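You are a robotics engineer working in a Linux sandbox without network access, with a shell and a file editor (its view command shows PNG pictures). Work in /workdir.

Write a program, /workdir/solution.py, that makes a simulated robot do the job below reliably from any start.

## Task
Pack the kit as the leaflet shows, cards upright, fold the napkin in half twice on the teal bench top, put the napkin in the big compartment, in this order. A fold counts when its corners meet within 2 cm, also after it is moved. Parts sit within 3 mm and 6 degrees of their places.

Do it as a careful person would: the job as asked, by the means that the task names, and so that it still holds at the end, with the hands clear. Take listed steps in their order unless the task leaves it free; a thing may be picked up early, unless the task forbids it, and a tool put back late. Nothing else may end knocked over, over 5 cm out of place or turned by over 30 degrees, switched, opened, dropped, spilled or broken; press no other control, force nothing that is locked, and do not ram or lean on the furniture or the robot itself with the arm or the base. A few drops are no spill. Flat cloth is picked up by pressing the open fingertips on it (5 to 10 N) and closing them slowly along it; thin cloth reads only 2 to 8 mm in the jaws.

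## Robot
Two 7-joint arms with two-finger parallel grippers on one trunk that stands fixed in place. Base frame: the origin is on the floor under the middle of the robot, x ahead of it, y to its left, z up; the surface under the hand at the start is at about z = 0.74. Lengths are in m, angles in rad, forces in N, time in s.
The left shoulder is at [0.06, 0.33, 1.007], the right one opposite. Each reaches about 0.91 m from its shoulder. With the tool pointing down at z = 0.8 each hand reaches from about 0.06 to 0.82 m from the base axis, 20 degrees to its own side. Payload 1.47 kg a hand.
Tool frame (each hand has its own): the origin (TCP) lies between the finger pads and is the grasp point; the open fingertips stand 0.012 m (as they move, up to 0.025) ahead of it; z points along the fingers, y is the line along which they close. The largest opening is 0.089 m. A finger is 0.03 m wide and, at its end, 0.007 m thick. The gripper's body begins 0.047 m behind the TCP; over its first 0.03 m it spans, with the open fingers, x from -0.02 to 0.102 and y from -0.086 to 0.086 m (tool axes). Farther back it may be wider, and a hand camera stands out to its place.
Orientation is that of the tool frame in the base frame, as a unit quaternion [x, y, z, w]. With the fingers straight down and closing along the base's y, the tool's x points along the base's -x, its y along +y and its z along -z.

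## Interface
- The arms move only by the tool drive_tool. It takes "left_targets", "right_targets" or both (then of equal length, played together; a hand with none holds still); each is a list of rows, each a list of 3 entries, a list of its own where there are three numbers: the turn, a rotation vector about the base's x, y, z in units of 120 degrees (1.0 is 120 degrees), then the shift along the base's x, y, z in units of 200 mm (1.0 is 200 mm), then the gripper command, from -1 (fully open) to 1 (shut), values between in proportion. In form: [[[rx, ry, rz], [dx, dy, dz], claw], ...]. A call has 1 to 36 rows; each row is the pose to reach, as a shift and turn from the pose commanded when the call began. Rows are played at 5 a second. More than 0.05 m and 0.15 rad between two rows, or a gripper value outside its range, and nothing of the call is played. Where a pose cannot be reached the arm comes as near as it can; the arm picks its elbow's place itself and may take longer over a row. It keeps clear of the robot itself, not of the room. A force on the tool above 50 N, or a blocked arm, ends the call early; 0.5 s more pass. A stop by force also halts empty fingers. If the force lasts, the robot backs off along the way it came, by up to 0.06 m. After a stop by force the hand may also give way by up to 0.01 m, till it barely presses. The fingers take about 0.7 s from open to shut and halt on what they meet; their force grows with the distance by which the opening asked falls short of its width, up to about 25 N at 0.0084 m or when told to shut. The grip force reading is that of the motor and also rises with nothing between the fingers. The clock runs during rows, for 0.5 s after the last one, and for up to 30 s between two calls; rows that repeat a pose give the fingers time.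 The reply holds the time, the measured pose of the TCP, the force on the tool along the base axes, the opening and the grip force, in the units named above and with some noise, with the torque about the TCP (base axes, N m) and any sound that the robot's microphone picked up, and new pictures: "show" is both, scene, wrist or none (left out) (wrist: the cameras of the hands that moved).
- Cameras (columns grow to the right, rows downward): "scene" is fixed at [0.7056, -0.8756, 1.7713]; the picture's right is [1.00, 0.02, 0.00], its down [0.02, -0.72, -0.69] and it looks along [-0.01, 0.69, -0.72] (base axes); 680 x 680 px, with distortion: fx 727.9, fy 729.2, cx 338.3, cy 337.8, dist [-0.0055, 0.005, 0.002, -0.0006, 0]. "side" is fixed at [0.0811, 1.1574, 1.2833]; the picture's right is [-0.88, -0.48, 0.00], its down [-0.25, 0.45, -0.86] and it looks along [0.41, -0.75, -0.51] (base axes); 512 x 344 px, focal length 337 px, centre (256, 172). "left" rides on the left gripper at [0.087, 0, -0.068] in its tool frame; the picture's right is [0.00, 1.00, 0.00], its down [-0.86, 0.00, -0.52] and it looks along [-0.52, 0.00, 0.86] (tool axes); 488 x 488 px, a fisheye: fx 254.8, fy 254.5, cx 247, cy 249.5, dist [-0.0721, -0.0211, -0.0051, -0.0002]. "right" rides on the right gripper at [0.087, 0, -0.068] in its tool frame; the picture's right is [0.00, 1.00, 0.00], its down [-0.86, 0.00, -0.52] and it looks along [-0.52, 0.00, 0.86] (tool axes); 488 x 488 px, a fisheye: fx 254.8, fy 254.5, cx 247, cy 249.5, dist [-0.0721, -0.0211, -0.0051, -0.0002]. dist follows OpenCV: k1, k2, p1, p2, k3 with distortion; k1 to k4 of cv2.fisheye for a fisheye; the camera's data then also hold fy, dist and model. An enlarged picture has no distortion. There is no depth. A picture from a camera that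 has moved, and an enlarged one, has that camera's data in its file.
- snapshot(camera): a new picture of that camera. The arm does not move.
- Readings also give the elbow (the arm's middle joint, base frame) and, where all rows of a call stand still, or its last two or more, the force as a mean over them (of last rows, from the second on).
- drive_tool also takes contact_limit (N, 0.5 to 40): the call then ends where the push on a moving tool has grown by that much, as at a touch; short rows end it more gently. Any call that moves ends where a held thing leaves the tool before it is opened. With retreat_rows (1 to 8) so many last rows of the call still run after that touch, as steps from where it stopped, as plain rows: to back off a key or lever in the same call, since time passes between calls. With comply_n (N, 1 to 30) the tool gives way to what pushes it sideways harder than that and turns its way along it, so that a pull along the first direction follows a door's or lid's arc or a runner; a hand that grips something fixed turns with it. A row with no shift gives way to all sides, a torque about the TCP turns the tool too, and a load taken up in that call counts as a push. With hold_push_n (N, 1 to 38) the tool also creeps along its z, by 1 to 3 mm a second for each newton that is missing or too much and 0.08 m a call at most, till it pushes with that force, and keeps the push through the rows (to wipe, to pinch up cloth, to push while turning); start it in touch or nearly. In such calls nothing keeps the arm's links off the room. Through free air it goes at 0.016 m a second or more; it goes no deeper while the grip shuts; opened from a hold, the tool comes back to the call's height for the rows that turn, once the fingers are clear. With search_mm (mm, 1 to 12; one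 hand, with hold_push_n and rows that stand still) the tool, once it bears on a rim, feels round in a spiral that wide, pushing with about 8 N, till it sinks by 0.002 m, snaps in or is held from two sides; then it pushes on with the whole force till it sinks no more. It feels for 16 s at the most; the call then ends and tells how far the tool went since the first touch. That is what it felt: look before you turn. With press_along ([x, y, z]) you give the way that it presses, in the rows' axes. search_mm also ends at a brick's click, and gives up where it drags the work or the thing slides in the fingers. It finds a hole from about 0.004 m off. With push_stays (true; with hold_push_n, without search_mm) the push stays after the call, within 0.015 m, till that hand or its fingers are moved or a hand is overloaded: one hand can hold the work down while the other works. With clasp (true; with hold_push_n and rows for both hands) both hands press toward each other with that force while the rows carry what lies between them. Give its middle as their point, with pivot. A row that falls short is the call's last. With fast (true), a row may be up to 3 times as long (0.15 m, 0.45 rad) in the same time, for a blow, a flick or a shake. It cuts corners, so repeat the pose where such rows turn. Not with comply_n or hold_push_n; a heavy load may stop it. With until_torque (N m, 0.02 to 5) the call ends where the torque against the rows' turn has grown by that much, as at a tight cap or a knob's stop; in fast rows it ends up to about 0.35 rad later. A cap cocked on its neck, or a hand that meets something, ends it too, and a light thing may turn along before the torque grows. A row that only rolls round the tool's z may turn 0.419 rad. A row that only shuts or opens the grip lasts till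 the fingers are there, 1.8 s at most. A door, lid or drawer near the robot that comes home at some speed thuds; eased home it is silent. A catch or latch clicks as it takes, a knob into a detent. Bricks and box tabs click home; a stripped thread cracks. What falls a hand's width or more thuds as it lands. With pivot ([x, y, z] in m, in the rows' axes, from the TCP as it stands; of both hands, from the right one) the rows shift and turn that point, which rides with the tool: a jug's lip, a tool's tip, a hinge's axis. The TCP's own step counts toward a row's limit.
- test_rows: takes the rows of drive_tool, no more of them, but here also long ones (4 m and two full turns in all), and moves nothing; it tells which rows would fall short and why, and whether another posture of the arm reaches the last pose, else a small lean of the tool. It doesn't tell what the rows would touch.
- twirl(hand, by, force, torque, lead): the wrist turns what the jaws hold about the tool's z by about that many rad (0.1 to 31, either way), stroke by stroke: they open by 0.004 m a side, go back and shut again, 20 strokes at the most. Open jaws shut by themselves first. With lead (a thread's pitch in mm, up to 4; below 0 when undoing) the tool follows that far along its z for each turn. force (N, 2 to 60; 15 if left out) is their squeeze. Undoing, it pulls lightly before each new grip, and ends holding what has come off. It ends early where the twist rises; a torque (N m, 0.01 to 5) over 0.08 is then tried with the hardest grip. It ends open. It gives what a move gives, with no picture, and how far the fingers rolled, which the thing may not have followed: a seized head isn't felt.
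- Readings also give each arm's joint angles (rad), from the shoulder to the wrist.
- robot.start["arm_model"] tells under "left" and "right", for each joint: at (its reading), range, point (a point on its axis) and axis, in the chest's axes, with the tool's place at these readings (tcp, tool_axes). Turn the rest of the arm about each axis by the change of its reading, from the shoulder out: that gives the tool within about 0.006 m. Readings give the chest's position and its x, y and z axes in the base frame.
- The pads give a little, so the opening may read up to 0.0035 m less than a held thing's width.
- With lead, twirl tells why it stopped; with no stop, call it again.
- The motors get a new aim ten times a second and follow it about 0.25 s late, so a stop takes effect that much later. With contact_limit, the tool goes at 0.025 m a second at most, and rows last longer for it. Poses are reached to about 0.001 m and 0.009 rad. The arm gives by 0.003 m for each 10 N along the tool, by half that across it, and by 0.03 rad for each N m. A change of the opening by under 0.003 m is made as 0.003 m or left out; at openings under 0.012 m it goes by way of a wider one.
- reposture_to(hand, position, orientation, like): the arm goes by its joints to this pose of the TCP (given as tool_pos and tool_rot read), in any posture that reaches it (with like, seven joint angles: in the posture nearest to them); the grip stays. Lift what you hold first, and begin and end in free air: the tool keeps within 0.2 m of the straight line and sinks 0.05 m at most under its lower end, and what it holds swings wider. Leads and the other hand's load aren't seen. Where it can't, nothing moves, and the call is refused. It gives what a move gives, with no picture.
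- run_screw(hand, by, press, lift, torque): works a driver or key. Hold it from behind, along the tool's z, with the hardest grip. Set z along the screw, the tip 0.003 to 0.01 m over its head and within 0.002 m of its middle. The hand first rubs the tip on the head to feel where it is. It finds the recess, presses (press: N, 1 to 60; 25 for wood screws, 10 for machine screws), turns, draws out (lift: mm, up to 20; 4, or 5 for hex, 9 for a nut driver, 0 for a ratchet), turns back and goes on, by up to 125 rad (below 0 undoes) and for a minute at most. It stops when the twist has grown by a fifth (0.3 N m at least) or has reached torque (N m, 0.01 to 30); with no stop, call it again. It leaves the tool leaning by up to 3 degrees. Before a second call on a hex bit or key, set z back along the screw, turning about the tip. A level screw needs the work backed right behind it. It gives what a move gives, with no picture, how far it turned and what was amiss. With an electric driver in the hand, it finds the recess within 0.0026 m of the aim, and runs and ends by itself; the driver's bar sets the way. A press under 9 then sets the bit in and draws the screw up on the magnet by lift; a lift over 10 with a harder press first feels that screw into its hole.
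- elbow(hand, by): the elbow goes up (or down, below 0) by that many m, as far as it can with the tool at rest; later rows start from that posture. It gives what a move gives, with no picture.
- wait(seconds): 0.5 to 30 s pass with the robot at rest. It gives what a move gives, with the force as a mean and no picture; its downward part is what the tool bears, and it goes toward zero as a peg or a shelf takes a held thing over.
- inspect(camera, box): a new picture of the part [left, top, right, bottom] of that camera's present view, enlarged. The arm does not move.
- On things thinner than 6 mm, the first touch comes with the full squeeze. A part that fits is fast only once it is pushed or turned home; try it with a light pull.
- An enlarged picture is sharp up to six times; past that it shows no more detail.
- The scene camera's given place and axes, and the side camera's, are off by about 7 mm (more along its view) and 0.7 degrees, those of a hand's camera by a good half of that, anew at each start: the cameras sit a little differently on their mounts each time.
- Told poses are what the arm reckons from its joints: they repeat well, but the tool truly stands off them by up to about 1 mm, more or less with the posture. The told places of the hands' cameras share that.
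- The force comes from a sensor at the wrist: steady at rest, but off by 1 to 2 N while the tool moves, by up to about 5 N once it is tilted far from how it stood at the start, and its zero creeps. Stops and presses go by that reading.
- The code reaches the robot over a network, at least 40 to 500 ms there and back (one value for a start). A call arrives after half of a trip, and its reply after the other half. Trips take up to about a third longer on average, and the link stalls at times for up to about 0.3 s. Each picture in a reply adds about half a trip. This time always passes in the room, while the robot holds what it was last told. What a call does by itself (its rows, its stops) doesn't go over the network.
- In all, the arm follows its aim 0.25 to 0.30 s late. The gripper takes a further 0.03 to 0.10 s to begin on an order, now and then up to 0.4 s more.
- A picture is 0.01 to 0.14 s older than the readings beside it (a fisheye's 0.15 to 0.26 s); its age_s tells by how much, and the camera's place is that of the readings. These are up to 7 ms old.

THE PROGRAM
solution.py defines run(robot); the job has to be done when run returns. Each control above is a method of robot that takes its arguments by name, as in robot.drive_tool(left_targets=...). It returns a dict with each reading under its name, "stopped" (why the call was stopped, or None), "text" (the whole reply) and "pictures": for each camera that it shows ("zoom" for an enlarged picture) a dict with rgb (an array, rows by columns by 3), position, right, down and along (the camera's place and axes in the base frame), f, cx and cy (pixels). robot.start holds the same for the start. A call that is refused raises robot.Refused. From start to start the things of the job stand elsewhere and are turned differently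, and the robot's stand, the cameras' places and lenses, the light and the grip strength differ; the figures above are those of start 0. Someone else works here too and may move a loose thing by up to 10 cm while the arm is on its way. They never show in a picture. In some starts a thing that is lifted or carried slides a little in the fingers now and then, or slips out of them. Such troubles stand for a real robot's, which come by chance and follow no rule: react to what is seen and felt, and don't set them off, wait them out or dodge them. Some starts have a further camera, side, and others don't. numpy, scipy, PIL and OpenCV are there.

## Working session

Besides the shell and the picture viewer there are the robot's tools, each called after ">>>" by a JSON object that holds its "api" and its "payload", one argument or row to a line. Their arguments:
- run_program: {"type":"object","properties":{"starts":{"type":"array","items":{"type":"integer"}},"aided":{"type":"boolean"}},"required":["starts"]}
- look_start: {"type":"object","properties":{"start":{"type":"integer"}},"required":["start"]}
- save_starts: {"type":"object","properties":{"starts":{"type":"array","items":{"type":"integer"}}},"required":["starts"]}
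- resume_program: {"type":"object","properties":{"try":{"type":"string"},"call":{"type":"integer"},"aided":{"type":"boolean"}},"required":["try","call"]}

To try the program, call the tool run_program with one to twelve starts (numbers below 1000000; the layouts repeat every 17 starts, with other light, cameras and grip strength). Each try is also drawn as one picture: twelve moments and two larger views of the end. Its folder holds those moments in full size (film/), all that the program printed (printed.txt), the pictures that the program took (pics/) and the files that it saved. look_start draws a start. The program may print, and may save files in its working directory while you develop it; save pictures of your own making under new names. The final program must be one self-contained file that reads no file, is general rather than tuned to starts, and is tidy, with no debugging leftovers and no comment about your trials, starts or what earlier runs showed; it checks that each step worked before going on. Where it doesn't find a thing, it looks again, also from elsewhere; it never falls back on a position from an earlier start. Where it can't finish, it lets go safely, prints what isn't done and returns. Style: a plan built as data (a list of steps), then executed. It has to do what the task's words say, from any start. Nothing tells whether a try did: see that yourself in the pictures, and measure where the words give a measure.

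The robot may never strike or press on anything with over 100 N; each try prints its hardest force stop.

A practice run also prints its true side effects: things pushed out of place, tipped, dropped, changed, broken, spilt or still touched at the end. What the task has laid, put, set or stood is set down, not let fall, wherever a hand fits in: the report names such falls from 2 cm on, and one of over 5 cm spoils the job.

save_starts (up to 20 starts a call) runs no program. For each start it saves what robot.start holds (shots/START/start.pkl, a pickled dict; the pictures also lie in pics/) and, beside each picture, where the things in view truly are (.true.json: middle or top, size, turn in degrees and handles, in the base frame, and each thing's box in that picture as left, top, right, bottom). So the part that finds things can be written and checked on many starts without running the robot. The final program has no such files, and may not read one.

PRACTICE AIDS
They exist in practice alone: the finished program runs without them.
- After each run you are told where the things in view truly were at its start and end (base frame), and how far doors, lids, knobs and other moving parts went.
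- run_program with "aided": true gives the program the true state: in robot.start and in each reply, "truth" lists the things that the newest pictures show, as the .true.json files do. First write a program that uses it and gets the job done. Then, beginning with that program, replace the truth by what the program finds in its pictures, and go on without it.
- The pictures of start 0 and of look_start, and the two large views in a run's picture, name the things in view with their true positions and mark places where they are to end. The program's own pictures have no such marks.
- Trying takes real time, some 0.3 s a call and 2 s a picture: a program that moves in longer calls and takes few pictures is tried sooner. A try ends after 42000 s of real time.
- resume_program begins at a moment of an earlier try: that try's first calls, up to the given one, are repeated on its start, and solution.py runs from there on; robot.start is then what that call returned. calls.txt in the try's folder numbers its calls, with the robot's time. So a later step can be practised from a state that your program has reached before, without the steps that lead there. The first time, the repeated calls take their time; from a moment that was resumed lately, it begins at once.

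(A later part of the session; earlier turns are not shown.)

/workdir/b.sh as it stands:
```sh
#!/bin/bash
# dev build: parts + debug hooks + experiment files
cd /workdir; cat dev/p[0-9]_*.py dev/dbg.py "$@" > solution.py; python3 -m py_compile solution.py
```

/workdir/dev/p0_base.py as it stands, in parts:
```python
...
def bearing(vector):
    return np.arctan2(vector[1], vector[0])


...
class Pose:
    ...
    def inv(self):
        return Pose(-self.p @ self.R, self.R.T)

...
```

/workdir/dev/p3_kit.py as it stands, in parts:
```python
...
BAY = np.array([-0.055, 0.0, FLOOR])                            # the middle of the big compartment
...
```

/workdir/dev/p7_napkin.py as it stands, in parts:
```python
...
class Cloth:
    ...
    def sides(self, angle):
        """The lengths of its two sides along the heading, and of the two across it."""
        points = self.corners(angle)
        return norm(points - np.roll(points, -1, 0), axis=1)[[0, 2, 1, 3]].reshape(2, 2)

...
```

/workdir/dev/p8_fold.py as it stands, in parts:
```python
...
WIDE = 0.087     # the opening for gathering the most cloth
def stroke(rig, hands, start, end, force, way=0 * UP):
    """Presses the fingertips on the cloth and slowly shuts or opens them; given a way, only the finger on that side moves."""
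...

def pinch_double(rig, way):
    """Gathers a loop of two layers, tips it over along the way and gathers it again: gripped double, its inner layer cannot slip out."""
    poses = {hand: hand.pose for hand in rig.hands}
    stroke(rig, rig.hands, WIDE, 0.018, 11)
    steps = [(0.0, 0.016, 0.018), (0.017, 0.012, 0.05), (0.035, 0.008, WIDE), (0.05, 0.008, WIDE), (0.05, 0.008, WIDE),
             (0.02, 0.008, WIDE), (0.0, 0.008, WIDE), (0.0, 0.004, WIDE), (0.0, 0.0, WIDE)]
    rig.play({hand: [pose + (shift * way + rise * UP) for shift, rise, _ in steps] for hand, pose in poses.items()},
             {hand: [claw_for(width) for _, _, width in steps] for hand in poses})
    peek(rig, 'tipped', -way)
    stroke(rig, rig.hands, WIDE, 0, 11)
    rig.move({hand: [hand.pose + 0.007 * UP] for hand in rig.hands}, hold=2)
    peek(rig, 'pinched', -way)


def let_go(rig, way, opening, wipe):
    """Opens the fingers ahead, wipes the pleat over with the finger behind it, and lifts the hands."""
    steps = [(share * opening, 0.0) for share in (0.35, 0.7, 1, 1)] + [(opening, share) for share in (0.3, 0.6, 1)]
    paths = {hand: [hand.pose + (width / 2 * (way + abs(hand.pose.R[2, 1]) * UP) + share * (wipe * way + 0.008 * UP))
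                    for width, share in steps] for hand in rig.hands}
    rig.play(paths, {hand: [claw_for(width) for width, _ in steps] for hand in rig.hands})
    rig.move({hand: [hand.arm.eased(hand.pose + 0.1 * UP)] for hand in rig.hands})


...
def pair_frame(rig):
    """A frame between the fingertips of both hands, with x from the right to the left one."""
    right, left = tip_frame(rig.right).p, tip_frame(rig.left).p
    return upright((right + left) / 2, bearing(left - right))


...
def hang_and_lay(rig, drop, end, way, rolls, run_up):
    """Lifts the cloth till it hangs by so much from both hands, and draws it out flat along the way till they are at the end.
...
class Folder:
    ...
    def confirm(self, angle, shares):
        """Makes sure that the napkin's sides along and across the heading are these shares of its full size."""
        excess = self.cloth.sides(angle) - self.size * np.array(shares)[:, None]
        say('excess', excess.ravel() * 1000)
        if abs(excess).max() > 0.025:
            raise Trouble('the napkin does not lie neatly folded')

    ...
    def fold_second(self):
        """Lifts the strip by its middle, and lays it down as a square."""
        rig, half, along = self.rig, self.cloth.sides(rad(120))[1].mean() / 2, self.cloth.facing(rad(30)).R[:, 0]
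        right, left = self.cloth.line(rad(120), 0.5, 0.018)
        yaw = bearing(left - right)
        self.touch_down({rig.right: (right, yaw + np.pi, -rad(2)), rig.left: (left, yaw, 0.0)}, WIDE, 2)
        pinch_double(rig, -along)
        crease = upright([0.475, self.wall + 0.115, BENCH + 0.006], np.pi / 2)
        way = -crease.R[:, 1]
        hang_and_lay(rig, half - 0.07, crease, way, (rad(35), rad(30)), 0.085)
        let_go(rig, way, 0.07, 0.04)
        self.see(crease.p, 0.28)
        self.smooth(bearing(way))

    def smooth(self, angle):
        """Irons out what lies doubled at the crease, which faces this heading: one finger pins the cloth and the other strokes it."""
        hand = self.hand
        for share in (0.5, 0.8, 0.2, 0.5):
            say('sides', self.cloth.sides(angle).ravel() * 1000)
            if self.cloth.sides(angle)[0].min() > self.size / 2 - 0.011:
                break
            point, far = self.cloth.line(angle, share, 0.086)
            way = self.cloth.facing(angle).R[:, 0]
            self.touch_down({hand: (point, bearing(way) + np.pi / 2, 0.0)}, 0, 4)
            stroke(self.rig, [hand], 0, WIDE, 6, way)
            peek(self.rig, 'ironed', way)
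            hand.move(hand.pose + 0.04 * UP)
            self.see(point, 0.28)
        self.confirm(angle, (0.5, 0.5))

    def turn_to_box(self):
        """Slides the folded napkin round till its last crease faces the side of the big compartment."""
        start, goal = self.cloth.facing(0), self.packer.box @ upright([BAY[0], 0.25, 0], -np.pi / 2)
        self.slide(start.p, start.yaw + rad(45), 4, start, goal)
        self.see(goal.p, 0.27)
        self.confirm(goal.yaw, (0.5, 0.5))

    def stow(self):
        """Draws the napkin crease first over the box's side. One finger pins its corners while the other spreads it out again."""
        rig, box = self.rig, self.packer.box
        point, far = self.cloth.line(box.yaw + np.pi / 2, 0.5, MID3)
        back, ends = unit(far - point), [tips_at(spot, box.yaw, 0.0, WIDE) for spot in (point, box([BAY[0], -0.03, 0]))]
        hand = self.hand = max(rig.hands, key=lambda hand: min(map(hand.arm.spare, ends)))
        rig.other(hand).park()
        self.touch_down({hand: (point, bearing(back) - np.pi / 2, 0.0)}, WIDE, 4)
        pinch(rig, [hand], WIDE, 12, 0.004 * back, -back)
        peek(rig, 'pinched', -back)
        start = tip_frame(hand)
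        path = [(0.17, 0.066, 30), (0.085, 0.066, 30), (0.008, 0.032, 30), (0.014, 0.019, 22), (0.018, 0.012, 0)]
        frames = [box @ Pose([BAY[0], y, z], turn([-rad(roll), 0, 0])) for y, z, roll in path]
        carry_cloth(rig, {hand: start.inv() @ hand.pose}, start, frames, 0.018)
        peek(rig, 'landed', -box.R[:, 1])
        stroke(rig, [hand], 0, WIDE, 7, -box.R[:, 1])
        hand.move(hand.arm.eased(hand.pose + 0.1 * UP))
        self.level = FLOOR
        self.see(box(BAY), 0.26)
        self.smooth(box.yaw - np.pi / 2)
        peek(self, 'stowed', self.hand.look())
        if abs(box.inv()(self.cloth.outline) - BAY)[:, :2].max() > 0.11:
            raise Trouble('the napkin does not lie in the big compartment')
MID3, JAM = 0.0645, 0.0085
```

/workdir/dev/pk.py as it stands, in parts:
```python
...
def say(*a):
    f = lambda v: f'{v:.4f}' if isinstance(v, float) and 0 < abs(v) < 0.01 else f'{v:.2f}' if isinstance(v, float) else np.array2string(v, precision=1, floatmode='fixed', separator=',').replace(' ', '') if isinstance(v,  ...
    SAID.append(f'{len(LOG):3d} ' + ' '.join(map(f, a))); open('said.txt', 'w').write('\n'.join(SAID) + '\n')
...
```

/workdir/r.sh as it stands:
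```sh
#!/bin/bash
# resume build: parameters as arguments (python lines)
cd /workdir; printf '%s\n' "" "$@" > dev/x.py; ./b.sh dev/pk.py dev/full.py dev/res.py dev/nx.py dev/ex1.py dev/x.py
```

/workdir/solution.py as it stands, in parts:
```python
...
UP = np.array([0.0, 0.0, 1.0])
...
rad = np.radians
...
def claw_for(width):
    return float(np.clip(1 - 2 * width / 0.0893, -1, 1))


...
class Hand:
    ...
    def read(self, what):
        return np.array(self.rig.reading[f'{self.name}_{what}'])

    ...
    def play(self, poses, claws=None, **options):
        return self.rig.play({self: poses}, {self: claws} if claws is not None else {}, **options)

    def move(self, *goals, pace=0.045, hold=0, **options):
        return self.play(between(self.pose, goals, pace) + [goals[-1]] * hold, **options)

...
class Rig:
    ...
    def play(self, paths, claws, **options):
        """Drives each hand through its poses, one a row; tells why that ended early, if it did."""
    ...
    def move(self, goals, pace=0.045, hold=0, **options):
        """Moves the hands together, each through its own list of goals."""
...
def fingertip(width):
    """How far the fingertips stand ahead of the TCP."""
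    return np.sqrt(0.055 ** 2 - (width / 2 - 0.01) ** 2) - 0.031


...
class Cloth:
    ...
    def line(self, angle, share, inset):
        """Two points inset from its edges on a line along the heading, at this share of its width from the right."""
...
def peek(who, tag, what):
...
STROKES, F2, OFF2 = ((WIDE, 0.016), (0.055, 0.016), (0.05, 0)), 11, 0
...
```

```bash
cd /workdir && cat dev/p2_edges.py dev/p7_napkin.py; for f in ex1 nx full fast pk dbg nap_only; do echo "### $f"; cat dev/$f.py; done
```

```text
# ---------------------------------------------------------------- fitting outlines to pictures

def edge(a, b, outward, sign=0, step=0.004):
    """Rows of point, tangent, outward direction and sign (+1: brighter outward, 0: either)."""
    a, b = np.array(a, float), np.array(b, float)
    count = max(2, int(norm(b - a) / step))
    points = a + (b - a) * ((np.arange(count) + 0.5) / count)[:, None]
    return np.hstack([points, np.tile([*unit(b - a), *outward, sign], (count, 1))])


def ring(centre, radius, sign=0, count=28):
    angles = (np.arange(count) + 0.3) * 2 * np.pi / count
    out = np.stack([np.cos(angles), np.sin(angles), 0 * angles], 1)
    return np.hstack([centre + radius * out, np.cross(UP, out), out, np.full((count, 1), sign)])


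def gripper_mask(view):
    """The pixels that the hand's own fingers and body may cover."""
    half = view.width / 2
    tip = fingertip(view.width) + 0.0015
    lumps = [corners([-0.04, -0.05, -0.09], [0.022, 0.05, -0.042])]
    for side in (-1, 1):
        lumps += [corners([-0.0165, half - 0.001, tip - 0.04], [0.0165, half + 0.0082, tip]) * [1, side, 1],
                  corners([-0.012, half, tip - 0.05], [0.012, half + 0.014, tip - 0.018]) * [1, side, 1],
                  corners([-0.02, half - 0.002, -0.06], [0.02, half + 0.03, tip - 0.036]) * [1, side, 1]]
    return cover(view, [view.tcp(lump) for lump in lumps])


def fingertip(width):
    """How far the fingertips stand ahead of the TCP."""
    return np.sqrt(0.055 ** 2 - (width / 2 - 0.01) ** 2) - 0.031


def tips_at(point, yaw, tilt, width):
    """The tool pose that has the fingertips just on this point."""
    pose = tool(point, yaw, tilt)
    return pose + (0.015 * abs(np.sin(tilt)) * UP - fingertip(width) * pose.R[:, 2])


def cover(view, lumps, mask=None):
    """Marks the pixels covered by convex lumps, each given by its corners."""
    mask = np.zeros(view.rgb.shape[:2], np.uint8) if mask is None else mask
    for lump in lumps:
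        lump = np.vstack([lump, (lump + np.roll(lump, 1, 0)) / 2, (lump + np.roll(lump, 2, 0)) / 2])
        ahead = (lump - view.eye.p) @ view.eye.R[:, 2] > 0.01
        if ahead.sum() > 2:
            pixels = np.clip(view.project(lump[ahead]), -4000, 4000)
            cv2.fillConvexPoly(mask, cv2.convexHull(pixels.round().astype(np.int32)), 1)
    return mask


def across(view, rows, eye, mask):
    """The rows of an outline that can be seen, with their pixels, normals and pixels per metre."""
    pixels = view.project(rows[:, :3], eye)
    along = unit(view.project(rows[:, :3] + 1e-4 * rows[:, 3:6], eye) - pixels)
    normals = along[:, ::-1] * [-1, 1]
    outward = ((view.project(rows[:, :3] + 1e-4 * rows[:, 6:9], eye) - pixels) * normals).sum(1)
    normals *= np.where(outward < 0, -1, 1)[:, None]
    seen = view.inside(pixels, 5) & (sample(mask, pixels) == 0) & ((rows[:, :3] - eye.p) @ eye.R[:, 2] > 0.02)
    scale = view.f[0] / np.median(norm(rows[:, :3] - eye.p, axis=1)) if len(rows) else 1.0
    return rows[seen], pixels[seen], normals[seen], scale


def contrast(change, signs):
    """The strength of an edge from the change of colour over it."""
    either = norm(change, axis=-1) / np.sqrt(3)
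    return np.where(signs == 0, either, signs * change.mean(-1))


def trace(view, rows, eye, mask, reach):
    """Looks for the picture's edge within reach (m) of each point of the outline."""
    rows, pixels, normals, scale = across(view, rows, eye, mask)
    reach = max(reach * scale, 2.5)
    step = max(0.5, reach / 16)
    image = cv2.GaussianBlur(view.rgb.astype(np.float32), (0, 0), max(0.7, step))
    offsets = np.arange(-int(reach / step) - 2, int(reach / step) + 3) * step
    line = pixels[:, None] + normals[:, None] * offsets[:, None]
    sideways = 1.5 * normals[:, None, ::-1] * [-1, 1]
    colours = sum(sample(image, line + k * sideways) for k in (-1, 0, 1)) / 3
    change = (colours[:, 3:] - colours[:, :-3]) * 120 / (colours[:, 3:] + colours[:, :-3] + 60).mean(-1, keepdims=True)
    strength = contrast(change, rows[:, 9:10])
    offsets = (offsets[3:] + offsets[:-3]) / 2
    peaks = strength[:, 1:-1] * (strength[:, 1:-1] >= np.maximum(strength[:, :-2], strength[:, 2:]))
    best = (np.sqrt(np.maximum(peaks, 0)) * np.exp(-(offsets[1:-1] / reach) ** 2)).argmax(1) + 1
    a, b, c = (strength[np.arange(len(best)), best + k] for k in (-1, 0, 1))
    shift = offsets[best] + step * np.clip((a - c) / np.minimum(2 * (a - 2 * b + c), -1e-6), -1, 1)
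    weight = np.clip((b - 2.5) / 5, 0, 1) * (b >= np.maximum(a, c))
    return rows[:, :3], pixels + normals * shift[:, None], normals, weight, scale


def fit(terms, spread, reaches, start=None):
    """Finds the small changes x that lay outlines onto the edges in pictures.

    A term is (view, mask, outline, eye): eye(x) is the camera's pose in the outline's frame, and
    outline(eye) the rows to look for. spread tells how far each entry of x may be from zero.
    Returns x, the share of the outlines that was met, and how many points were in view.
    """
    spread = np.array(spread, float)
    x = np.zeros(len(spread)) if start is None else np.array(start, float)
    for reach in reaches:
        marks = [trace(view, outline(eye(x)), eye(x), mask, reach) for view, mask, outline, eye in terms]
        weights = np.concatenate([mark[3] for mark in marks])
        scales = np.concatenate([np.full(len(mark[3]), mark[4]) for mark in marks])
        if len(weights) < 8:
            return x, 0.0, len(weights)

        def misses(x):
            return np.concatenate([((view.project(mark[0], eye(x)) - mark[1]) * mark[2]).sum(1)
                                   for (view, _, _, eye), mark in zip(terms, marks)])

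        miss = misses(x)
        J = np.stack([(misses(x + 1e-5 * e) - miss) / 1e-5 for e in np.eye(len(x))], 1)
        change = np.zeros(len(x))
        for softness in (1, 0.5, 0.25, 0.25):
            w = weights / (1 + ((miss + J @ change) / np.maximum(0.6, softness * reach * scales)) ** 2) ** 2
            change = -np.linalg.solve(J.T @ (J * w[:, None]) + np.diag(spread ** -2), J.T @ (w * miss) + x / spread ** 2)
        x = x + change
    met = (weights > 0.2) & (abs(miss + J @ change) < np.maximum(1.0, 0.0005 * scales))
    return x, met.mean(), len(met)


# ---------------------------------------------------------------- colours

def tones(view):
    """Each pixel's redness, blueness and brightness in logarithms, relative to the bench top."""
    logs = np.log(cv2.GaussianBlur(view.rgb.astype(np.float32), (0, 0), 0.7) + 10)
    tone = np.dstack([logs[..., 0] - logs[..., 1], logs[..., 2] - logs[..., 1], logs.mean(2)])
    spots = tone[::4, ::4].reshape(-1, 3)
    teal = spots[(spots[:, 0] < -0.2) & (spots[:, 1] > -0.22)]
    return tone - (np.median(teal, 0) if len(teal) > 50 else np.median(spots, 0))


def likeness(tone, colour):
    """From 0 to 1, how well the tones agree with a colour given as ranges."""
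    low, high = np.array(colour).T
    return np.exp(-((np.maximum(0, np.maximum(low - tone, tone - high)) / [0.07, 0.07, 0.14]) ** 2).sum(-1))


class Chart:
    """What several views show over a part of the bench, as maps at chosen heights."""

    def __init__(self, views, low, high, cell=0.003):
        self.cell = cell
        xs, ys = (np.arange(low[k], high[k], cell) for k in (0, 1))
        self.grid = np.stack([*np.meshgrid(xs, ys, indexing='ij'), np.full((len(xs), len(ys)), BENCH)], -1)
        self.views = [(view, tones(view), gripper_mask(view)) for view in views]
        self.layers = {}

    def seen(self, height):
        """For each view, the tones of the cells at this height and which cells it shows."""
        if height not in self.layers:
            self.layers[height] = []
            for view, tone, mask in self.views:
                pixels = view.project(self.grid + height * UP)
                seen = view.inside(pixels) & (sample(mask, pixels) == 0)
                self.layers[height].append((sample(tone, pixels), seen))
        return self.layers[height]

    def layer(self, height, colour):
        """How much the views agree that each cell at this height has the colour."""
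        votes = sum(likeness(tone, colour) * seen for tone, seen in self.seen(height))
        count = sum(seen for _, seen in self.seen(height))
        return ((votes / np.maximum(count, 1.15)) ** 2).astype(np.float32)

    def stencil(self, size, yaw):
        """Averages over a disc (one size) or rectangle (two), less a band round it."""
        reach = int((norm(size) / 2 + 0.02) / self.cell)
        spots = np.stack(np.meshgrid(*[np.arange(-reach, reach + 1) * self.cell] * 2, indexing='ij'), -1)
        if len(size) == 1:
            beyond = norm(spots, axis=-1) - size[0] / 2
        else:
            beyond = (abs(spots @ turn([0, 0, yaw])[:2, :2]) - np.array(size) / 2).max(-1)
        inner = np.clip(0.5 - beyond / self.cell, 0, 1)
        band = (beyond > 0.003) & (beyond < 0.013)
        return (inner / inner.sum() - band / band.sum()).astype(np.float32)

    def guesses(self, patches, count, allowed=None):
        """The likeliest poses of a thing with these patches (height, colour, size), with their scores."""
        yaws = [0.0] if len(patches[0][2]) == 1 else rad(np.arange(-90, 90, 3))
        maps = [self.layer(height, colour) for height, colour, _ in patches]
        scores = np.array([sum(cv2.filter2D(layer, -1, self.stencil(patch[2], yaw), borderType=cv2.BORDER_CONSTANT)
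                               for layer, patch in zip(maps, patches)) / len(maps) for yaw in yaws])
        best = scores.max(0) * (1 if allowed is None else allowed)
        found = []
        for _ in range(count):
            cell = np.unravel_index(best.argmax(), best.shape)
            found.append((upright(self.grid[cell], yaws[scores[:, cell[0], cell[1]].argmax()]), float(best[cell])))
            best[norm(self.grid - self.grid[cell], axis=-1) < 0.02] = -1
        return found


# ---------------------------------------------------------------- the napkin

class Cloth:
    """The napkin's outline on the bench."""

    def __init__(self, outline):
        self.outline = outline
        middle, _, angle = cv2.minAreaRect((outline[:, :2] / MM).astype(np.float32))
        self.frame = upright([middle[0] * MM, middle[1] * MM, BENCH], rad(angle))

    def facing(self, angle):
        """Its frame, with x along the side nearest to this heading."""
        return upright(self.frame.p, angle + wrap(self.frame.yaw - angle, np.pi / 2))

    def corners(self, angle):
        """Its corners in that frame's order: back right, front right, front left, back left."""
        local = self.facing(angle).inv()(self.outline)
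        return np.array([self.outline[np.argsort(local @ [x, y, 0])[-2:]].mean(0)
                         for x, y in ((-1, -1), (1, -1), (1, 1), (-1, 1))])

    def sides(self, angle):
        """The lengths of its two sides along the heading, and of the two across it."""
        points = self.corners(angle)
        return norm(points - np.roll(points, -1, 0), axis=1)[[0, 2, 1, 3]].reshape(2, 2)

    def line(self, angle, share, inset):
        """Two points inset from its edges on a line along the heading, at this share of its width from the right."""
        points = self.corners(angle)
        back, front = points[:2] + share * (points[:1:-1] - points[:2])
        frame = upright((back + front) / 2, bearing(front - back))
        x, y, _ = frame.inv()(self.outline).T
        near = (abs(y) < 0.015) & (abs(x) > 0.35 * norm(front - back))
        ends = [np.median(x[near & (x * side > 0)]) if (near & (x * side > 0)).any()
                else side * norm(front - back) / 2 for side in (-1, 1)]
        return frame([[ends[0] + inset, 0, 0], [ends[1] - inset, 0, 0]])

    def lies_in(self, view):
        """Tells if the picture has no bench top inside this outline and no red check just outside it."""
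        chart = Chart([view], self.frame.p - 0.26, self.frame.p + 0.26)
        (tone, seen), = chart.seen(0.003)
        cells = ((self.outline - chart.grid[0, 0])[:, 1::-1] / chart.cell).round().astype(np.int32)
        inside = cv2.fillPoly(np.zeros(seen.shape, np.uint8), [cells], 1)
        seen = seen & (norm(chart.grid - view.eye.p, axis=-1) < 0.35)
        bare = seen & (cv2.erode(inside, np.ones((5, 5))) > 0) & (abs(tone[..., :2]).max(-1) < 0.08)
        red = seen & (cv2.dilate(inside, np.ones((7, 7))) < cv2.dilate(inside, np.ones((15, 15)))) & (tone[..., 0] > 0.7)
        say(' lies', int(bare.sum()), int(red.sum()))
        return bare.sum() + 4 * red.sum() < 60


def find_cloth(view, height=0.002):
    """The outline of the red and white check in one picture, or None."""
    def disc(cells):
        return cv2.getStructuringElement(cv2.MORPH_ELLIPSE, (cells, cells))

    chart = Chart([view], view.eye.p - 0.5, view.eye.p + 0.5, 0.0015)
    (tone, seen), = chart.seen(height)
    plain = seen & (tone[..., 1] > -0.13)
    red = cv2.morphologyEx((plain & (tone[..., 0] > 0.6)).astype(np.uint8), cv2.MORPH_OPEN, disc(3))
    check = cv2.morphologyEx(cv2.morphologyEx(red, cv2.MORPH_CLOSE, disc(25)), cv2.MORPH_OPEN, disc(25))
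    if not check.any():
        return None
    white = np.percentile(tone[..., 0][check > 0], 10)
    cloth = (plain & (tone[..., 0] > 0.6 * white)).astype(np.uint8) & cv2.dilate(check, disc(45)) & cv2.dilate(red, disc(33))
    cloth = cv2.morphologyEx(cv2.morphologyEx(cloth, cv2.MORPH_CLOSE, disc(3)), cv2.MORPH_OPEN, np.ones((3, 3)))
    cells = max(cv2.findContours(cloth, cv2.RETR_EXTERNAL, cv2.CHAIN_APPROX_NONE)[0], key=cv2.contourArea)
    return Cloth(chart.grid[cells[:, 0, 1], cells[:, 0, 0]]) if cv2.contourArea(cells) * chart.cell ** 2 > 0.008 else None
### ex1

def shot(rig, tag, along):
    h = rig.left; TAG[0] = 'p'; h.look(h.pose(corners([0.01, -0.03, -0.045], [0.02, 0.03, 0.02])), pad=10); TAG[0] = ''
    c = C(rig); b = np.cross(UP, along); ints = lambda v: str((np.array(v) * 1000).round().astype(int).tolist()).replace(' ', '')
    say(tag, 'lower out A', ints([(c[3] - c[0]) @ along, (c[3] - c[0]) @ b]), 'B', ints([(c[1] - c[2]) @ along, (c[2] - c[1]) @ b]), 'len', ints([(c[0] - c[1]) @ along]), [(h.width, float(h.read('finger_force'))) for h in rig.hands])
def probe2(self):
    rig, along = self.rig, self.cloth.facing(rad(30)).R[:, 0]
    half = self.cloth.sides(rad(120))[1].mean() / 2
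    right, left = [p + OFF2 * along for p in self.cloth.line(rad(120), 0.5, 0.018)]
    yaw = bearing(left - right)
    self.touch_down({rig.right: (right, yaw + np.pi, -rad(2)), rig.left: (left, yaw, 0.0)}, WIDE, 2)
    poses = {hand: hand.pose for hand in rig.hands}
    for k, (wide, narrow) in enumerate(STROKES):
        if k:
            up = fingertip(wide) - fingertip(WIDE)
            steps = [(0.018, STROKES[k - 1][1]), (0.018, wide), (0.018, wide), (0.018, wide), (up + 0.002, wide), (up, wide)]
            rig.play({h: [p + z * UP for z, _ in steps] for h, p in poses.items()}, {h: [claw_for(w) for _, w in steps] for h in poses})
            shot(rig, 'open', along)
        stroke(rig, rig.hands, wide, narrow, F2)
        shot(rig, 'half', along)
    rig.move({hand: [hand.pose + 0.007 * UP] for hand in rig.hands}, hold=2)
    crease = upright([0.475, self.wall + 0.115, BENCH + 0.006], np.pi / 2)
    way = -crease.R[:, 1]
    hang_and_lay(rig, half - sum(a - b for a, b in STROKES) / 2 + 0.008, crease, way, (rad(35), rad(30)), 0.085)
    shot(rig, 'laid', along)
    let_go(rig, way, *GO2)
    self.see(crease.p, 0.28)
    say('sides', self.cloth.sides(0).ravel() * 1000)
Folder.probe2 = probe2
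W1, W2, GO2 = 0.016, 0.055, (0.075, 0.04)
STROKES, F2, OFF2 = ((WIDE, 0.016), (0.055, 0.016), (0.05, 0)), 11, 0

def reopen(rig, hands, opening, way=0 * UP):
    poses, claws = {}, {}
    for hand in hands:
        width, lift = hand.width, fingertip(opening) - fingertip(hand.width)
        shift = (opening - width) / 2 * way
        steps = [(0.006, 0, width), (0.007, 1, opening), (0.007, 1, opening), (0.007, 1, opening), (lift + 0.003, 1, opening), (lift + 0.001, 1, opening)]
        poses[hand] = [hand.pose + (z * UP + s * shift) for z, s, _ in steps]; claws[hand] = [claw_for(w) for _, _, w in steps]
    rig.play(poses, claws)
def snap(rig, tag, way):
    h = rig.left; TAG[0] = 'p'; h.look(h.pose(corners([0.01, -0.03, -0.045], [0.02, 0.03, 0.02])), pad=10); TAG[0] = ''
    state(rig, tag, -UP if tag == 'hang' else -way, np.cross(UP, way))
def stow2(self):
    rig, box = self.rig, self.packer.box
    way = self.cloth.facing(0).R[:, 0]
    hems = self.cloth.line(0, 0.12, 0)[0], self.cloth.line(0, 0.88, 0)[0]
    right, left = (hem + (TAB + W3 / 2) * way for hem in hems)
    yaw = bearing(left - right)
    self.touch_down({rig.right: (right, yaw + np.pi, -rad(2)), rig.left: (left, yaw, 0.0)}, W3, 4)
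    stroke(rig, rig.hands, W3, 0, 12, way)
    snap(rig, 'pinched', way)
    rig.move({hand: [hand.pose + 0.005 * UP] for hand in rig.hands}, hold=3)
    snap(rig, 'lifted', way)
    start = pair_frame(rig)
    grips = {hand: start.inv() @ hand.pose for hand in rig.hands}
    def frame(x, z, roll): return box @ Pose([x, 0.005, FLOOR + z], turn([0, -rad(roll), 0]) @ turn([0, 0, np.pi / 2]))
    carry_cloth(rig, grips, start, [start.at_height(BENCH + 0.115), frame(-0.04, 0.11, 0)], 0.03)
    snap(rig, 'hang', box.R[:, 0])
    say('widths', [h.width for h in rig.hands])
    last = frame(-0.04, 0.11, 0)
    for leg in PATH:
        frames = [frame(*f) for f in leg]
        carry_cloth(rig, grips, last, frames, 0.018); last = frames[-1]
        snap(rig, 'leg', box.R[:, 0])
    stroke(rig, rig.hands, 0, W3, 7, box.R[:, 0])
    snap(rig, 'spread', box.R[:, 0])
    rig.move({hand: [hand.arm.eased(hand.pose + 0.1 * UP)] for hand in rig.hands})
    self.level = FLOOR
    self.see(box(BAY), 0.26)
    say('sides', self.cloth.sides(0).ravel() * 1000)
Folder.stow2 = stow2
TAB = 0.022
PATH = [[(-0.04, 0.066, 10), (-0.095, 0.032, 0), (-0.122, 0.028, -25)], [(-0.112, 0.011, -20), (-0.109, 0.006, 0)]]
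W3=WIDE
### nx

def run(robot):
    rig, packer = resumed(robot); folder = Folder(rig, packer); folder.size = 0.318
    try:
        view = rig.left.look(); folder.cloth = find_cloth(view); peek(folder, 'seen', view)
        for step in STEPS:
            say('==', step, round(rig.reading['clock']))
            try: carry_out(getattr(folder, step), ())
            except (Trouble, robot.Refused) as e: say('TROUBLE', e); break
    finally:
        dump(); print('\n'.join(s[4:] for s in SAID if 'lies' not in s[:10] and 'UNWIND' not in s))
### full
def C(rig): return np.array(things(rig.reading)['napkin']['own_corners'])
def has(rig): return 'truth' in rig.reading and 'napkin' in things(rig.reading)
def rectify(v, f, w, h, cell=0.0005, z=0.002):
    xs = np.arange(-w / 2, w / 2, cell); ys = np.arange(h / 2, -h / 2, -cell)
    return sample(v.rgb, v.project(f(np.stack([*np.meshgrid(xs, ys), np.full((len(ys), len(xs)), z)], -1))))
def state(rig, tag, along, across=None):
    if not has(rig): return
    c = C(rig); across = -np.cross(UP, along) if across is None else across; ints = lambda v: str((np.array(v) * 1000).round().astype(int).tolist()).replace(' ', '')
    pairs = [norm(c[i] - c[j]) for i in range(4) for j in range(i)]
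    if min(pairs) > 0.2: return say(tag, 'open', ints(c[:, :2]))
    if max(pairs) > 0.2:
        a = unit((c[0] + c[3] - c[1] - c[2]) * [1, 1, 0]); b = -UP if tag == 'hang' else np.cross(UP, a)
        return say(tag, 'STRIP lower-top A', ints([(c[3] - c[0]) @ a, (c[3] - c[0]) @ b]), 'B', ints([(c[2] - c[1]) @ a, (c[2] - c[1]) @ b]))
    d = (c - c[1])[[2, 3, 0]]
    say(tag, 'SQUARE along', ints(d @ along), 'across', ints(d @ across), 'MAX', round(max(pairs) * 1000), things(rig.reading)['napkin']['lies_open'], round(rig.reading['clock']))
def peek(who, tag, what):
    if isinstance(who, Rig):
        if tag in SHOTS:
            h = min(who.hands, key=lambda h: h.pose.p[2] - 0.02 * h.side); TAG[0] = 'p'; h.look(h.pose(corners([0, -0.04, -0.01], [0.03, 0.04, 0.04])), pad=20); TAG[0] = ''
        return state(who, tag, -UP if tag == 'hang' else -what, np.cross(UP, what))
    if tag == 'stowed':
        LOG.append(dict(rgb=rectify(what, who.packer.box @ Pose(BAY), 0.24, 0.24), tag='rect')); return state(who.rig, tag, who.packer.box.R[:, 1])
    f = who.cloth.facing(rad(25)); big = who.cloth.sides(0).max() > 0.2
    LOG.append(dict(rgb=rectify(what, f, 0.38 if big else 0.22, 0.38 if who.cloth.sides(0).min() > 0.2 else 0.22), tag='rect'))
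    x = f.R[:, 0]
    if has(who.rig) and not big:
        d = C(who.rig).mean(0) - f.p; x = max([-f.R[:, 0], f.R[:, 1]], key=lambda a: d @ a - np.cross(UP, a) @ d)
    state(who.rig, tag, x)
def aftermath(rig):
    rig.note(rig.robot.wait(seconds=2))
    r = rig.note(rig.robot.snapshot(camera='scene')); LOG.append(dict(rgb=r['pictures']['scene']['rgb'], tag='scene'))
SKIP = ()
def run(robot):
    rig = Rig(robot); packer = Packer(rig); folder = Folder(rig, packer); failed = False
    try:
        for name, action, arguments in make_plan(rig, packer, folder):
            if name.startswith(SKIP) or failed and name.startswith('pack'): continue
            say('==', name, round(rig.reading['clock']))
            try: carry_out(action, arguments)
            except (Trouble, robot.Refused) as e:
                print('TROUBLE', name, e); say('TROUBLE', e); aftermath(rig); rig.withdraw(); failed = True
                if not name.startswith('pack'): break
            if name.startswith('calibrate'): say('fix', str([(h.fix * 1000).round(3).tolist() for h in rig.hands]), str(packer.box.p.round(4).tolist()), str(round(packer.box.yaw, 4)))
        print(' | '.join(s[4:] for s in SAID if s[4:].startswith(('seen S', 'stowed'))))
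    finally: dump()

SHOTS = ('tipped', 'pinched', 'ironed', 'landed')
CAMS = {}
def zoom(rig, point, half=0.16, cam='scene', tag='z'):
    d = rig.robot.snapshot(camera=cam)['pictures'][cam] if cam not in CAMS else CAMS[cam]; CAMS[cam] = d
    v = View(d); px = v.project(np.array(point)); h = half * v.f[0] / norm(np.array(point) - v.eye.p)
    b = np.clip([px - h, px + h], 0, np.array(d['rgb'].shape[1::-1])).ravel().astype(int).tolist()
    try: r = rig.robot.inspect(camera=cam, box=b); LOG.append(dict(rgb=r['pictures']['zoom']['rgb'], tag=tag))
    except rig.robot.Refused: pass
### fast
SHOTS = ()
### pk
TN={'divider':'box divider','garlic bulb':'garlic bulb','salt pot':'salt pot','vinegar bottle':'vinegar bottle','tamper':'wooden tamper','dill jar':'dill seed jar','mustard jar':'mustard seed jar','chilli jar':'chilli flake jar','peppercorn jar':'peppercorn jar','gift card':'gift card','price ticket':'kit price ticket'}
SAID = []
def say(*a):
    f = lambda v: f'{v:.4f}' if isinstance(v, float) and 0 < abs(v) < 0.01 else f'{v:.2f}' if isinstance(v, float) else np.array2string(v, precision=1, floatmode='fixed', separator=',').replace(' ', '') if isinstance(v, np.ndarray) else str(v)
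    SAID.append(f'{len(LOG):3d} ' + ' '.join(map(f, a))); open('said.txt', 'w').write('\n'.join(SAID) + '\n')
def probe(pk, part, hand, held):
    r = pk.rig.reading
    if hand is None:
        if 'truth' in r and TN[part.name] in things(r): t = things(r)[TN[part.name]]; say('  true-placed', (np.array(t['centre']) - part.pose([0, 0, part.height / 2])) * 1000, 'tilt', t['tilt'])
        return
    LOG[-1]['held'] = (held.p, held.R); LOG[-1]['part'] = part.name
    if 'truth' in r and TN[part.name] in things(r):
        t = things(r)[TN[part.name]]; c = (hand.pose @ held)([0, 0, part.height / 2])
        say('  true-believed', (np.array(t['centre']) - c) * 1000, 'tilt', t['tilt'])

def aftermath(pk):
    rig = pk.rig; rig.note(rig.robot.wait(seconds=2))
    for h in rig.hands: h.look()
    r = rig.note(rig.robot.snapshot(camera='scene')); LOG.append(dict(rgb=r['pictures']['scene']['rgb'], tag='scene'))
### dbg


# ---- dev only
import pickle
LOG = []
TAG = ['']
_look = Hand.look
def look(self, *a, **k):
    v = _look(self, *a, **k)
    import sys
    LOG.append(dict(rgb=v.rgb, tag=TAG[0] or sys._getframe(1).f_code.co_name, hand=self.name, told=(v.told.p, v.told.R), tcp=(v.tcp.p, v.tcp.R), f=v.f, c=v.c, model=v.model, k=v.k,
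                    width=v.width, fix=self.fix.copy(), truth=self.rig.reading.get('truth'), joints=self.read('joint angles'), meas=(self.pose.p, self.pose.R), clock=self.rig.reading.get('clock')))
    return v
Hand.look = look
def dump(): pickle.dump(LOG, open('log.pkl', 'wb'))
def things(r): return {t['name']: t for t in (r['truth']['things'] if isinstance(r['truth'], dict) else r['truth'])}
np.set_printoptions(precision=4, suppress=True, linewidth=160)
### nap_only
SKIP = ('pack', 'find the parts', 'calibrate the right')
```

```bash
cd /workdir && cp dev/p8_fold.py dev/old_fold4.py && python3 - <<'E'
import re
s = open('dev/p8_fold.py').read()
a = s.index('def pinch_double'); b = s.index('def let_go')
s = s[:a] + '''def pinch_tall(rig):
    """Gathers a loop of two layers till its bend stands above the pads, which would else squeeze the inner layer out."""
    poses = {hand: hand.pose for hand in rig.hands}
    stroke(rig, rig.hands, WIDE, 0.016, 11)
    for wide, narrow in ((0.05, 0.016), (0.034, 0)):
        rise = fingertip(wide) - fingertip(WIDE)
        heights = [0.018] * 4 + [rise + 0.002, rise]
        rig.play({hand: [pose + z * UP for z in heights] for hand, pose in poses.items()},
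                 {hand: [claw_for(0.016)] + [claw_for(wide)] * 5 for hand in poses})
        stroke(rig, rig.hands, wide, narrow, 11)
    rig.move({hand: [hand.pose + 0.007 * UP] for hand in rig.hands}, hold=2)
    peek(rig, 'pinched', -np.cross(UP, pair_frame(rig).R[:, 0]))


''' + s[b:]
s = s.replace("right, left = self.cloth.line(rad(120), 0.5, 0.018)\n", "right, left = self.cloth.line(rad(120), 0.5, 0.018) + OFF2 * along\n")
s = s.replace("pinch_double(rig, -along)", "pinch_tall(rig)")
s = s.replace("hang_and_lay(rig, half - 0.07, crease", "hang_and_lay(rig, half - 0.0615, crease")
s = s.replace("let_go(rig, way, 0.07, 0.04)", "let_go(rig, way, 0.085, 0.04)")
s = s.replace("MID3, JAM = 0.0645, 0.0085", "MID3, JAM, OFF2 = 0.0645, 0.0085, -0.004")
open('dev/p8_fold.py', 'w').write(s)
E
cat dev/x.py; cat dev/res.py | cut -c1-200; grep -n "OFF2" runs/070_start39/solution.py 2>/dev/null | tail -3; ls runs | tail -5; cat runs/070_start39/said.txt
```

```text
RS, STEPS = 39, ['stow2']
SHOTS=()
TAB, W3 = 0.014, 0.08
PATH = [[(-0.04, 0.075, 15), (-0.1, 0.036, 15), (-0.135, 0.033, -20)], [(-0.118, 0.012, -20), (-0.113, 0.006, 0)]]

STARTS0 = {38: {'stopped': None, 'clock': 0.0, 'left_tool_pos': [0.5277, 0.093, 1.0229], 'left_tool_rot': [-0.001, 1.0, 0.0, 0.0], 'left_contact_force': [0.0, 0.0, 0.0], 'left_wrist_torque': [0.0, 0.0
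FIXES = {38: ([[-1.741, 1.401, 7.24, -0.744, -2.987, 2.355], [0.0, 0.0, 0.0, 0.0, 0.0, 0.0]], [0.6311, -0.1603, 0.74], 0.0049), 36: ([[-0.612, -2.171, 2.679, 1.345, -2.198, 2.933], [-0.152, -3.572, 5.
def resumed(robot):
    now = dict(robot.start); robot.start = STARTS0[RS]; rig = Rig(robot); rig.note(now); packer = Packer(rig)
    fixes, box, yaw = FIXES[RS]; packer.box = upright(box, yaw)
    for h, fix in zip(rig.hands, fixes):
        h.fix = np.array(fix) / 1000; h.lens.rgb = np.zeros((488, 488, 3), np.uint8); h.claw = claw_for(h.width) if h.width > 0.012 else 1.0
    return rig, packer
1784:    right, left = [p + OFF2 * along for p in self.cloth.line(rad(120), 0.5, 0.018)]
1806:STROKES, F2, OFF2 = ((WIDE, 0.016), (0.055, 0.016), (0.05, 0)), 11, 0
1810:OFF2=-0.004
068_start39
069_start39
070_start39
071_start39
072_start39
  2 seen STRIP lower-top A [-6,0] B [-4,0]
  2 == probe2 683
  3  lies 0 0
  3  stroke None [(0.0163, 1.3, 9.3), (0.0134, 1.6, 11.4)] 715.70
  4 half lower out A [-5,-1] B [4,1] len [247] [(0.0163, 1.3), (0.0134, 1.6)]
  5 open lower out A [-4,0] B [5,1] len [250] [(0.0506, 0.4), (0.0499, 1.5)]
  5  stroke None [(0.016, 0.9, 10.6), (0.016, 2.1, 11.3)] 723.90
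  6 half lower out A [-3,-1] B [4,1] len [214] [(0.016, 0.9), (0.016, 2.1)]
  7 open lower out A [-1,-2] B [4,0] len [218] [(0.0339, 0.2), (0.0339, 0.7)]
  7  stroke None [(0.0051, 19.3, 12.1), (0.0032, 10.9, 11.1)] 735.90
  8 half lower out A [-1,-1] B [10,-2] len [192] [(0.0051, 19.3), (0.0032, 10.9)]
  8 hang SQUARE along [14,11,10] across [-5,8,11] MAX 23 0.07 742
  8 laid SQUARE along [12,9,7] across [-6,4,4] MAX 14 0.22 746
  9 laid lower out A [-2,0] B [13,1] len [-4] [(0.0048, 17.9), (0.0032, 11.1)]
 11 seen SQUARE along [12,9,6] across [-6,4,4] MAX 14 0.25 767
 11 sides [150.5,145.8,157.5,154.6]
```

```bash
cd /workdir && ./r.sh "RS, STEPS = 39, ['turn_to_box', 'stow']" "SHOTS=('pinched','landed')"
```

```text
(no output)
```

>>> {"api": "resume_program", "payload": {
  "try": "070_start39",
  "call": 485,
  "aided": true
}}

```text
start 39: the program ran to its end; ended at 857 s after 55 calls; force stops 0; side effects: none; picture: runs/073_start39/film.png
truly, at the start (base frame, m): gift box middle [0.574, -0.039, 0.758], turned -84.0 degrees; dill seed jar middle [0.405, -0.261, 0.773], turned 38.0 degrees; mustard seed jar middle [0.468, -0.295, 0.773], turned 16.0 degrees; chilli flake jar middle [0.883, -0.318, 0.773], turned -31.0 degrees; peppercorn jar middle [0.678, -0.428, 0.773], turned 133.0 degrees; garlic bulb middle [0.609, -0.289, 0.766], turned -140.0 degrees; salt pot middle [0.714, -0.364, 0.769], turned -67.0 degrees; vinegar bottle middle [0.514, -0.371, 0.793], turned 132.0 degrees; wooden tamper middle [0.534, -0.297, 0.785], turned -97.0 degrees; box divider middle [0.569, -0.213, 0.767], turned 2.0 degrees; gift card middle [0.739, -0.208, 0.773], turned 2.0 degrees; kit price ticket middle [0.818, -0.291, 0.769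], turned -69.0 degrees; napkin middle [0.607, 0.343, 0.742], its own corners [[0.428, 0.467, 0.741], [0.483, 0.167, 0.741], [0.787, 0.216, 0.741], [0.729, 0.525, 0.741]], 92% lying open; teal bench top top [0.613, 0.09, 0.74], turned -90.0 degrees; big compartment top [0.518, -0.044, 0.746], turned -84.0 degrees; cup tread middle [0.488, -0.81, 0.746], turned -90.0 degrees
truly, at the end (base frame, m): gift box middle [0.57, -0.059, 0.758], turned -80.0 degrees; dill seed jar middle [0.643, 0.034, 0.779], turned 79.0 degrees; mustard seed jar middle [0.653, -0.016, 0.779], turned 36.0 degrees; chilli flake jar middle [0.662, -0.07, 0.779], turned 39.0 degrees; peppercorn jar middle [0.672, -0.122, 0.779], turned 163.0 degrees; garlic bulb middle [0.697, 0.044, 0.772], turned -149.0 degrees; salt pot middle [0.707, -0.007, 0.775], turned -47.0 degrees; vinegar bottle middle [0.717, -0.06, 0.799], turned 163.0 degrees; wooden tamper middle [0.727, -0.112, 0.791], turned -47.0 degrees; box divider middle [0.625, -0.049, 0.769], turned 100.0 degrees; gift card middle [0.392, -0.055, 0.773], turned 100.0 degrees; kit price ticket middle [0.41, -0.147, 0.769], turned -80.0 degrees; napkin middle [0.52, -0.1, 0.749], its own corners [[0.589, -0.025, 0.747], [0.58, -0.011, 0.75], [0.579, -0.011, 0.748], [0.586, -0.015, 0.747]], 26% lying open; teal bench top top [0.613, 0.09, 0.74], turned -90.0 degrees; big compartment top [0.515, -0.069, 0.746], turned -80.0 degrees; divider rack middle [0.624, -0.212, 0.748], turned 2.0 degrees
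seen SQUARE along [12,9,6] across [-6,4,4] MAX 14 0.25 767
== turn_to_box 767
seen SQUARE along [13,10,8] across [-7,3,3] MAX 15 0.26 796
excess [-7.1,-11.3,-0.1,-4.4]
== stow 796
 stroke None [(0.0038, 28.2, 13.5)] 810.50
pinch [('left', 0.0038, 28.4)]
pinched SQUARE along [8,4,2] across [2,10,10] MAX 12 0.13 812
landed SQUARE along [2,-1,-7] across [-6,2,4] MAX 14 0.12 819
 stroke None [(0.087, 1.7, 4.5)] 824.90
seen SQUARE along [-2,-4,-10] across [-4,4,5] MAX 13 0.24 832
sides [145.1,139.3,154.5,152.3]
 stroke None [(0.0867, 0.2, 5.9)] 847.20
ironed SQUARE along [0,-5,-16] across [-1,6,7] MAX 18 0.25 847
seen SQUARE along [0,-5,-15] across [-1,5,7] MAX 17 0.26 856
sides [159.6,154.5,157.8,144.2]
excess [0.6,-4.5,-1.2,-14.8]
stowed SQUARE along [0,-5,-15] across [-1,6,8] MAX 17 0.26 856
TROUBLE the napkin does not lie in the big compartment
```

```bash
cd /workdir && cat dev/rc2.py && python3 dev/rc2.py - 320; grep -n "fix\|box" runs/066_start39/said.txt | tail -12
```

```text
import sys; sys.path.insert(0,'/workdir/dev')
from show import *
L=load(sys.argv[1] if len(sys.argv)>1 and sys.argv[1]!='-' else None); H=int(sys.argv[2]) if len(sys.argv)>2 else 300; skip=int(sys.argv[3]) if len(sys.argv)>3 else 1
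def crop(l):
    i=l['rgb']; n=i.shape[0]
    return i[int(n*.42):int(n*.8), int(n*.31):int(n*.69)] if l['tag']=='p' else i
ims=[crop(l) for l in L if l['tag'] in ('p','rect','z')][skip:]
ims=[cv2.resize(i,(int(i.shape[1]*H/i.shape[0]),H),interpolation=cv2.INTER_AREA) for i in ims]
rows=[[]]
for i in ims:
    if sum(j.shape[1] for j in rows[-1])+i.shape[1]>1300: rows.append([])
    rows[-1].append(i)
rows=[np.hstack(r) for r in rows]; W=max(r.shape[1] for r in rows)
cv2.imwrite('/tmp/m1.png',np.vstack([np.pad(r,((0,0),(0,W-r.shape[1]),(0,0))) for r in rows])[...,::-1])
14: 21  box [-0.3,0.8,0.6,-0.0,0.1,0.2] 0.85 248
25: 25  box [-1.1,0.2,0.7,-0.0,-0.0,2.3] 0.79 134
34: 30  box [0.3,-0.2,0.0,0.0,-0.0,-0.1] 0.81 134
43: 35  box [0.8,-0.4,0.1,-0.0,-0.0,-0.5] 0.78 161
52: 40  box [-0.1,-0.2,-1.1,0.0,0.0,1.7] 0.88 128
61: 45  box [0.1,0.7,-0.1,0.0,-0.0,-0.3] 1.00 117
70: 50  box [-0.0,0.1,-0.3,-0.0,-0.0,-0.4] 1.00 112
80: 55  box [0.6,-0.4,0.1,0.0,-0.0,-3.0] 0.88 58
89: 60  box [-0.1,-0.2,0.3,-0.0,-0.0,0.7] 0.94 63
97: 64  box [0.3,0.3,-0.0,-0.0,-0.0,1.2] 0.96 46
108: 68  box [-1.0,-1.3,0.1,0.0,-0.0,-2.1] 0.68 50
138: 80 == turn the napkin to the box 758
```

View /tmp/m1.png

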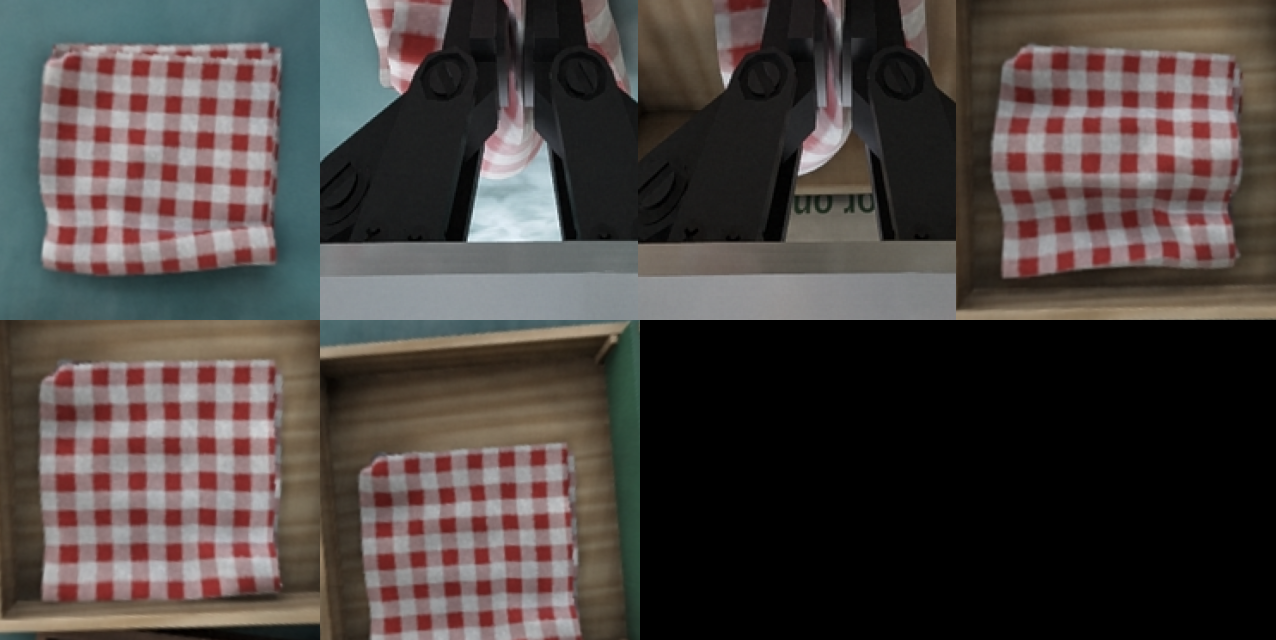

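```bash
cd /workdir && python3 - <<'E'
s = open('dev/p8_fold.py').read()
a = s.index('    def smooth'); b = s.index('    def turn_to_box')
s = s[:a] + s[b:]
s = s.replace("        self.smooth(bearing(way))\n", "        self.confirm(0, (0.5, 0.5))\n")
s = s.replace("        self.smooth(box.yaw - np.pi / 2)\n", "")
s = s.replace("""        if abs(box.inv()(self.cloth.outline) - BAY)[:, :2].max() > 0.11:""", """        say('sides', self.cloth.sides(box.yaw - np.pi / 2).ravel() * 1000)
        if abs(box.inv()(self.cloth.outline) - BAY)[:, :2].max() > 0.11:""")
open('dev/p8_fold.py', 'w').write(s)
E
echo "SKIP = ('pack', 'find the parts')" > dev/nap_only.py; echo "SHOTS = ('pinched',)" >> dev/nap_only.py; ./b.sh dev/pk.py dev/full.py dev/nap_only.py
```

```text
(no output)
```

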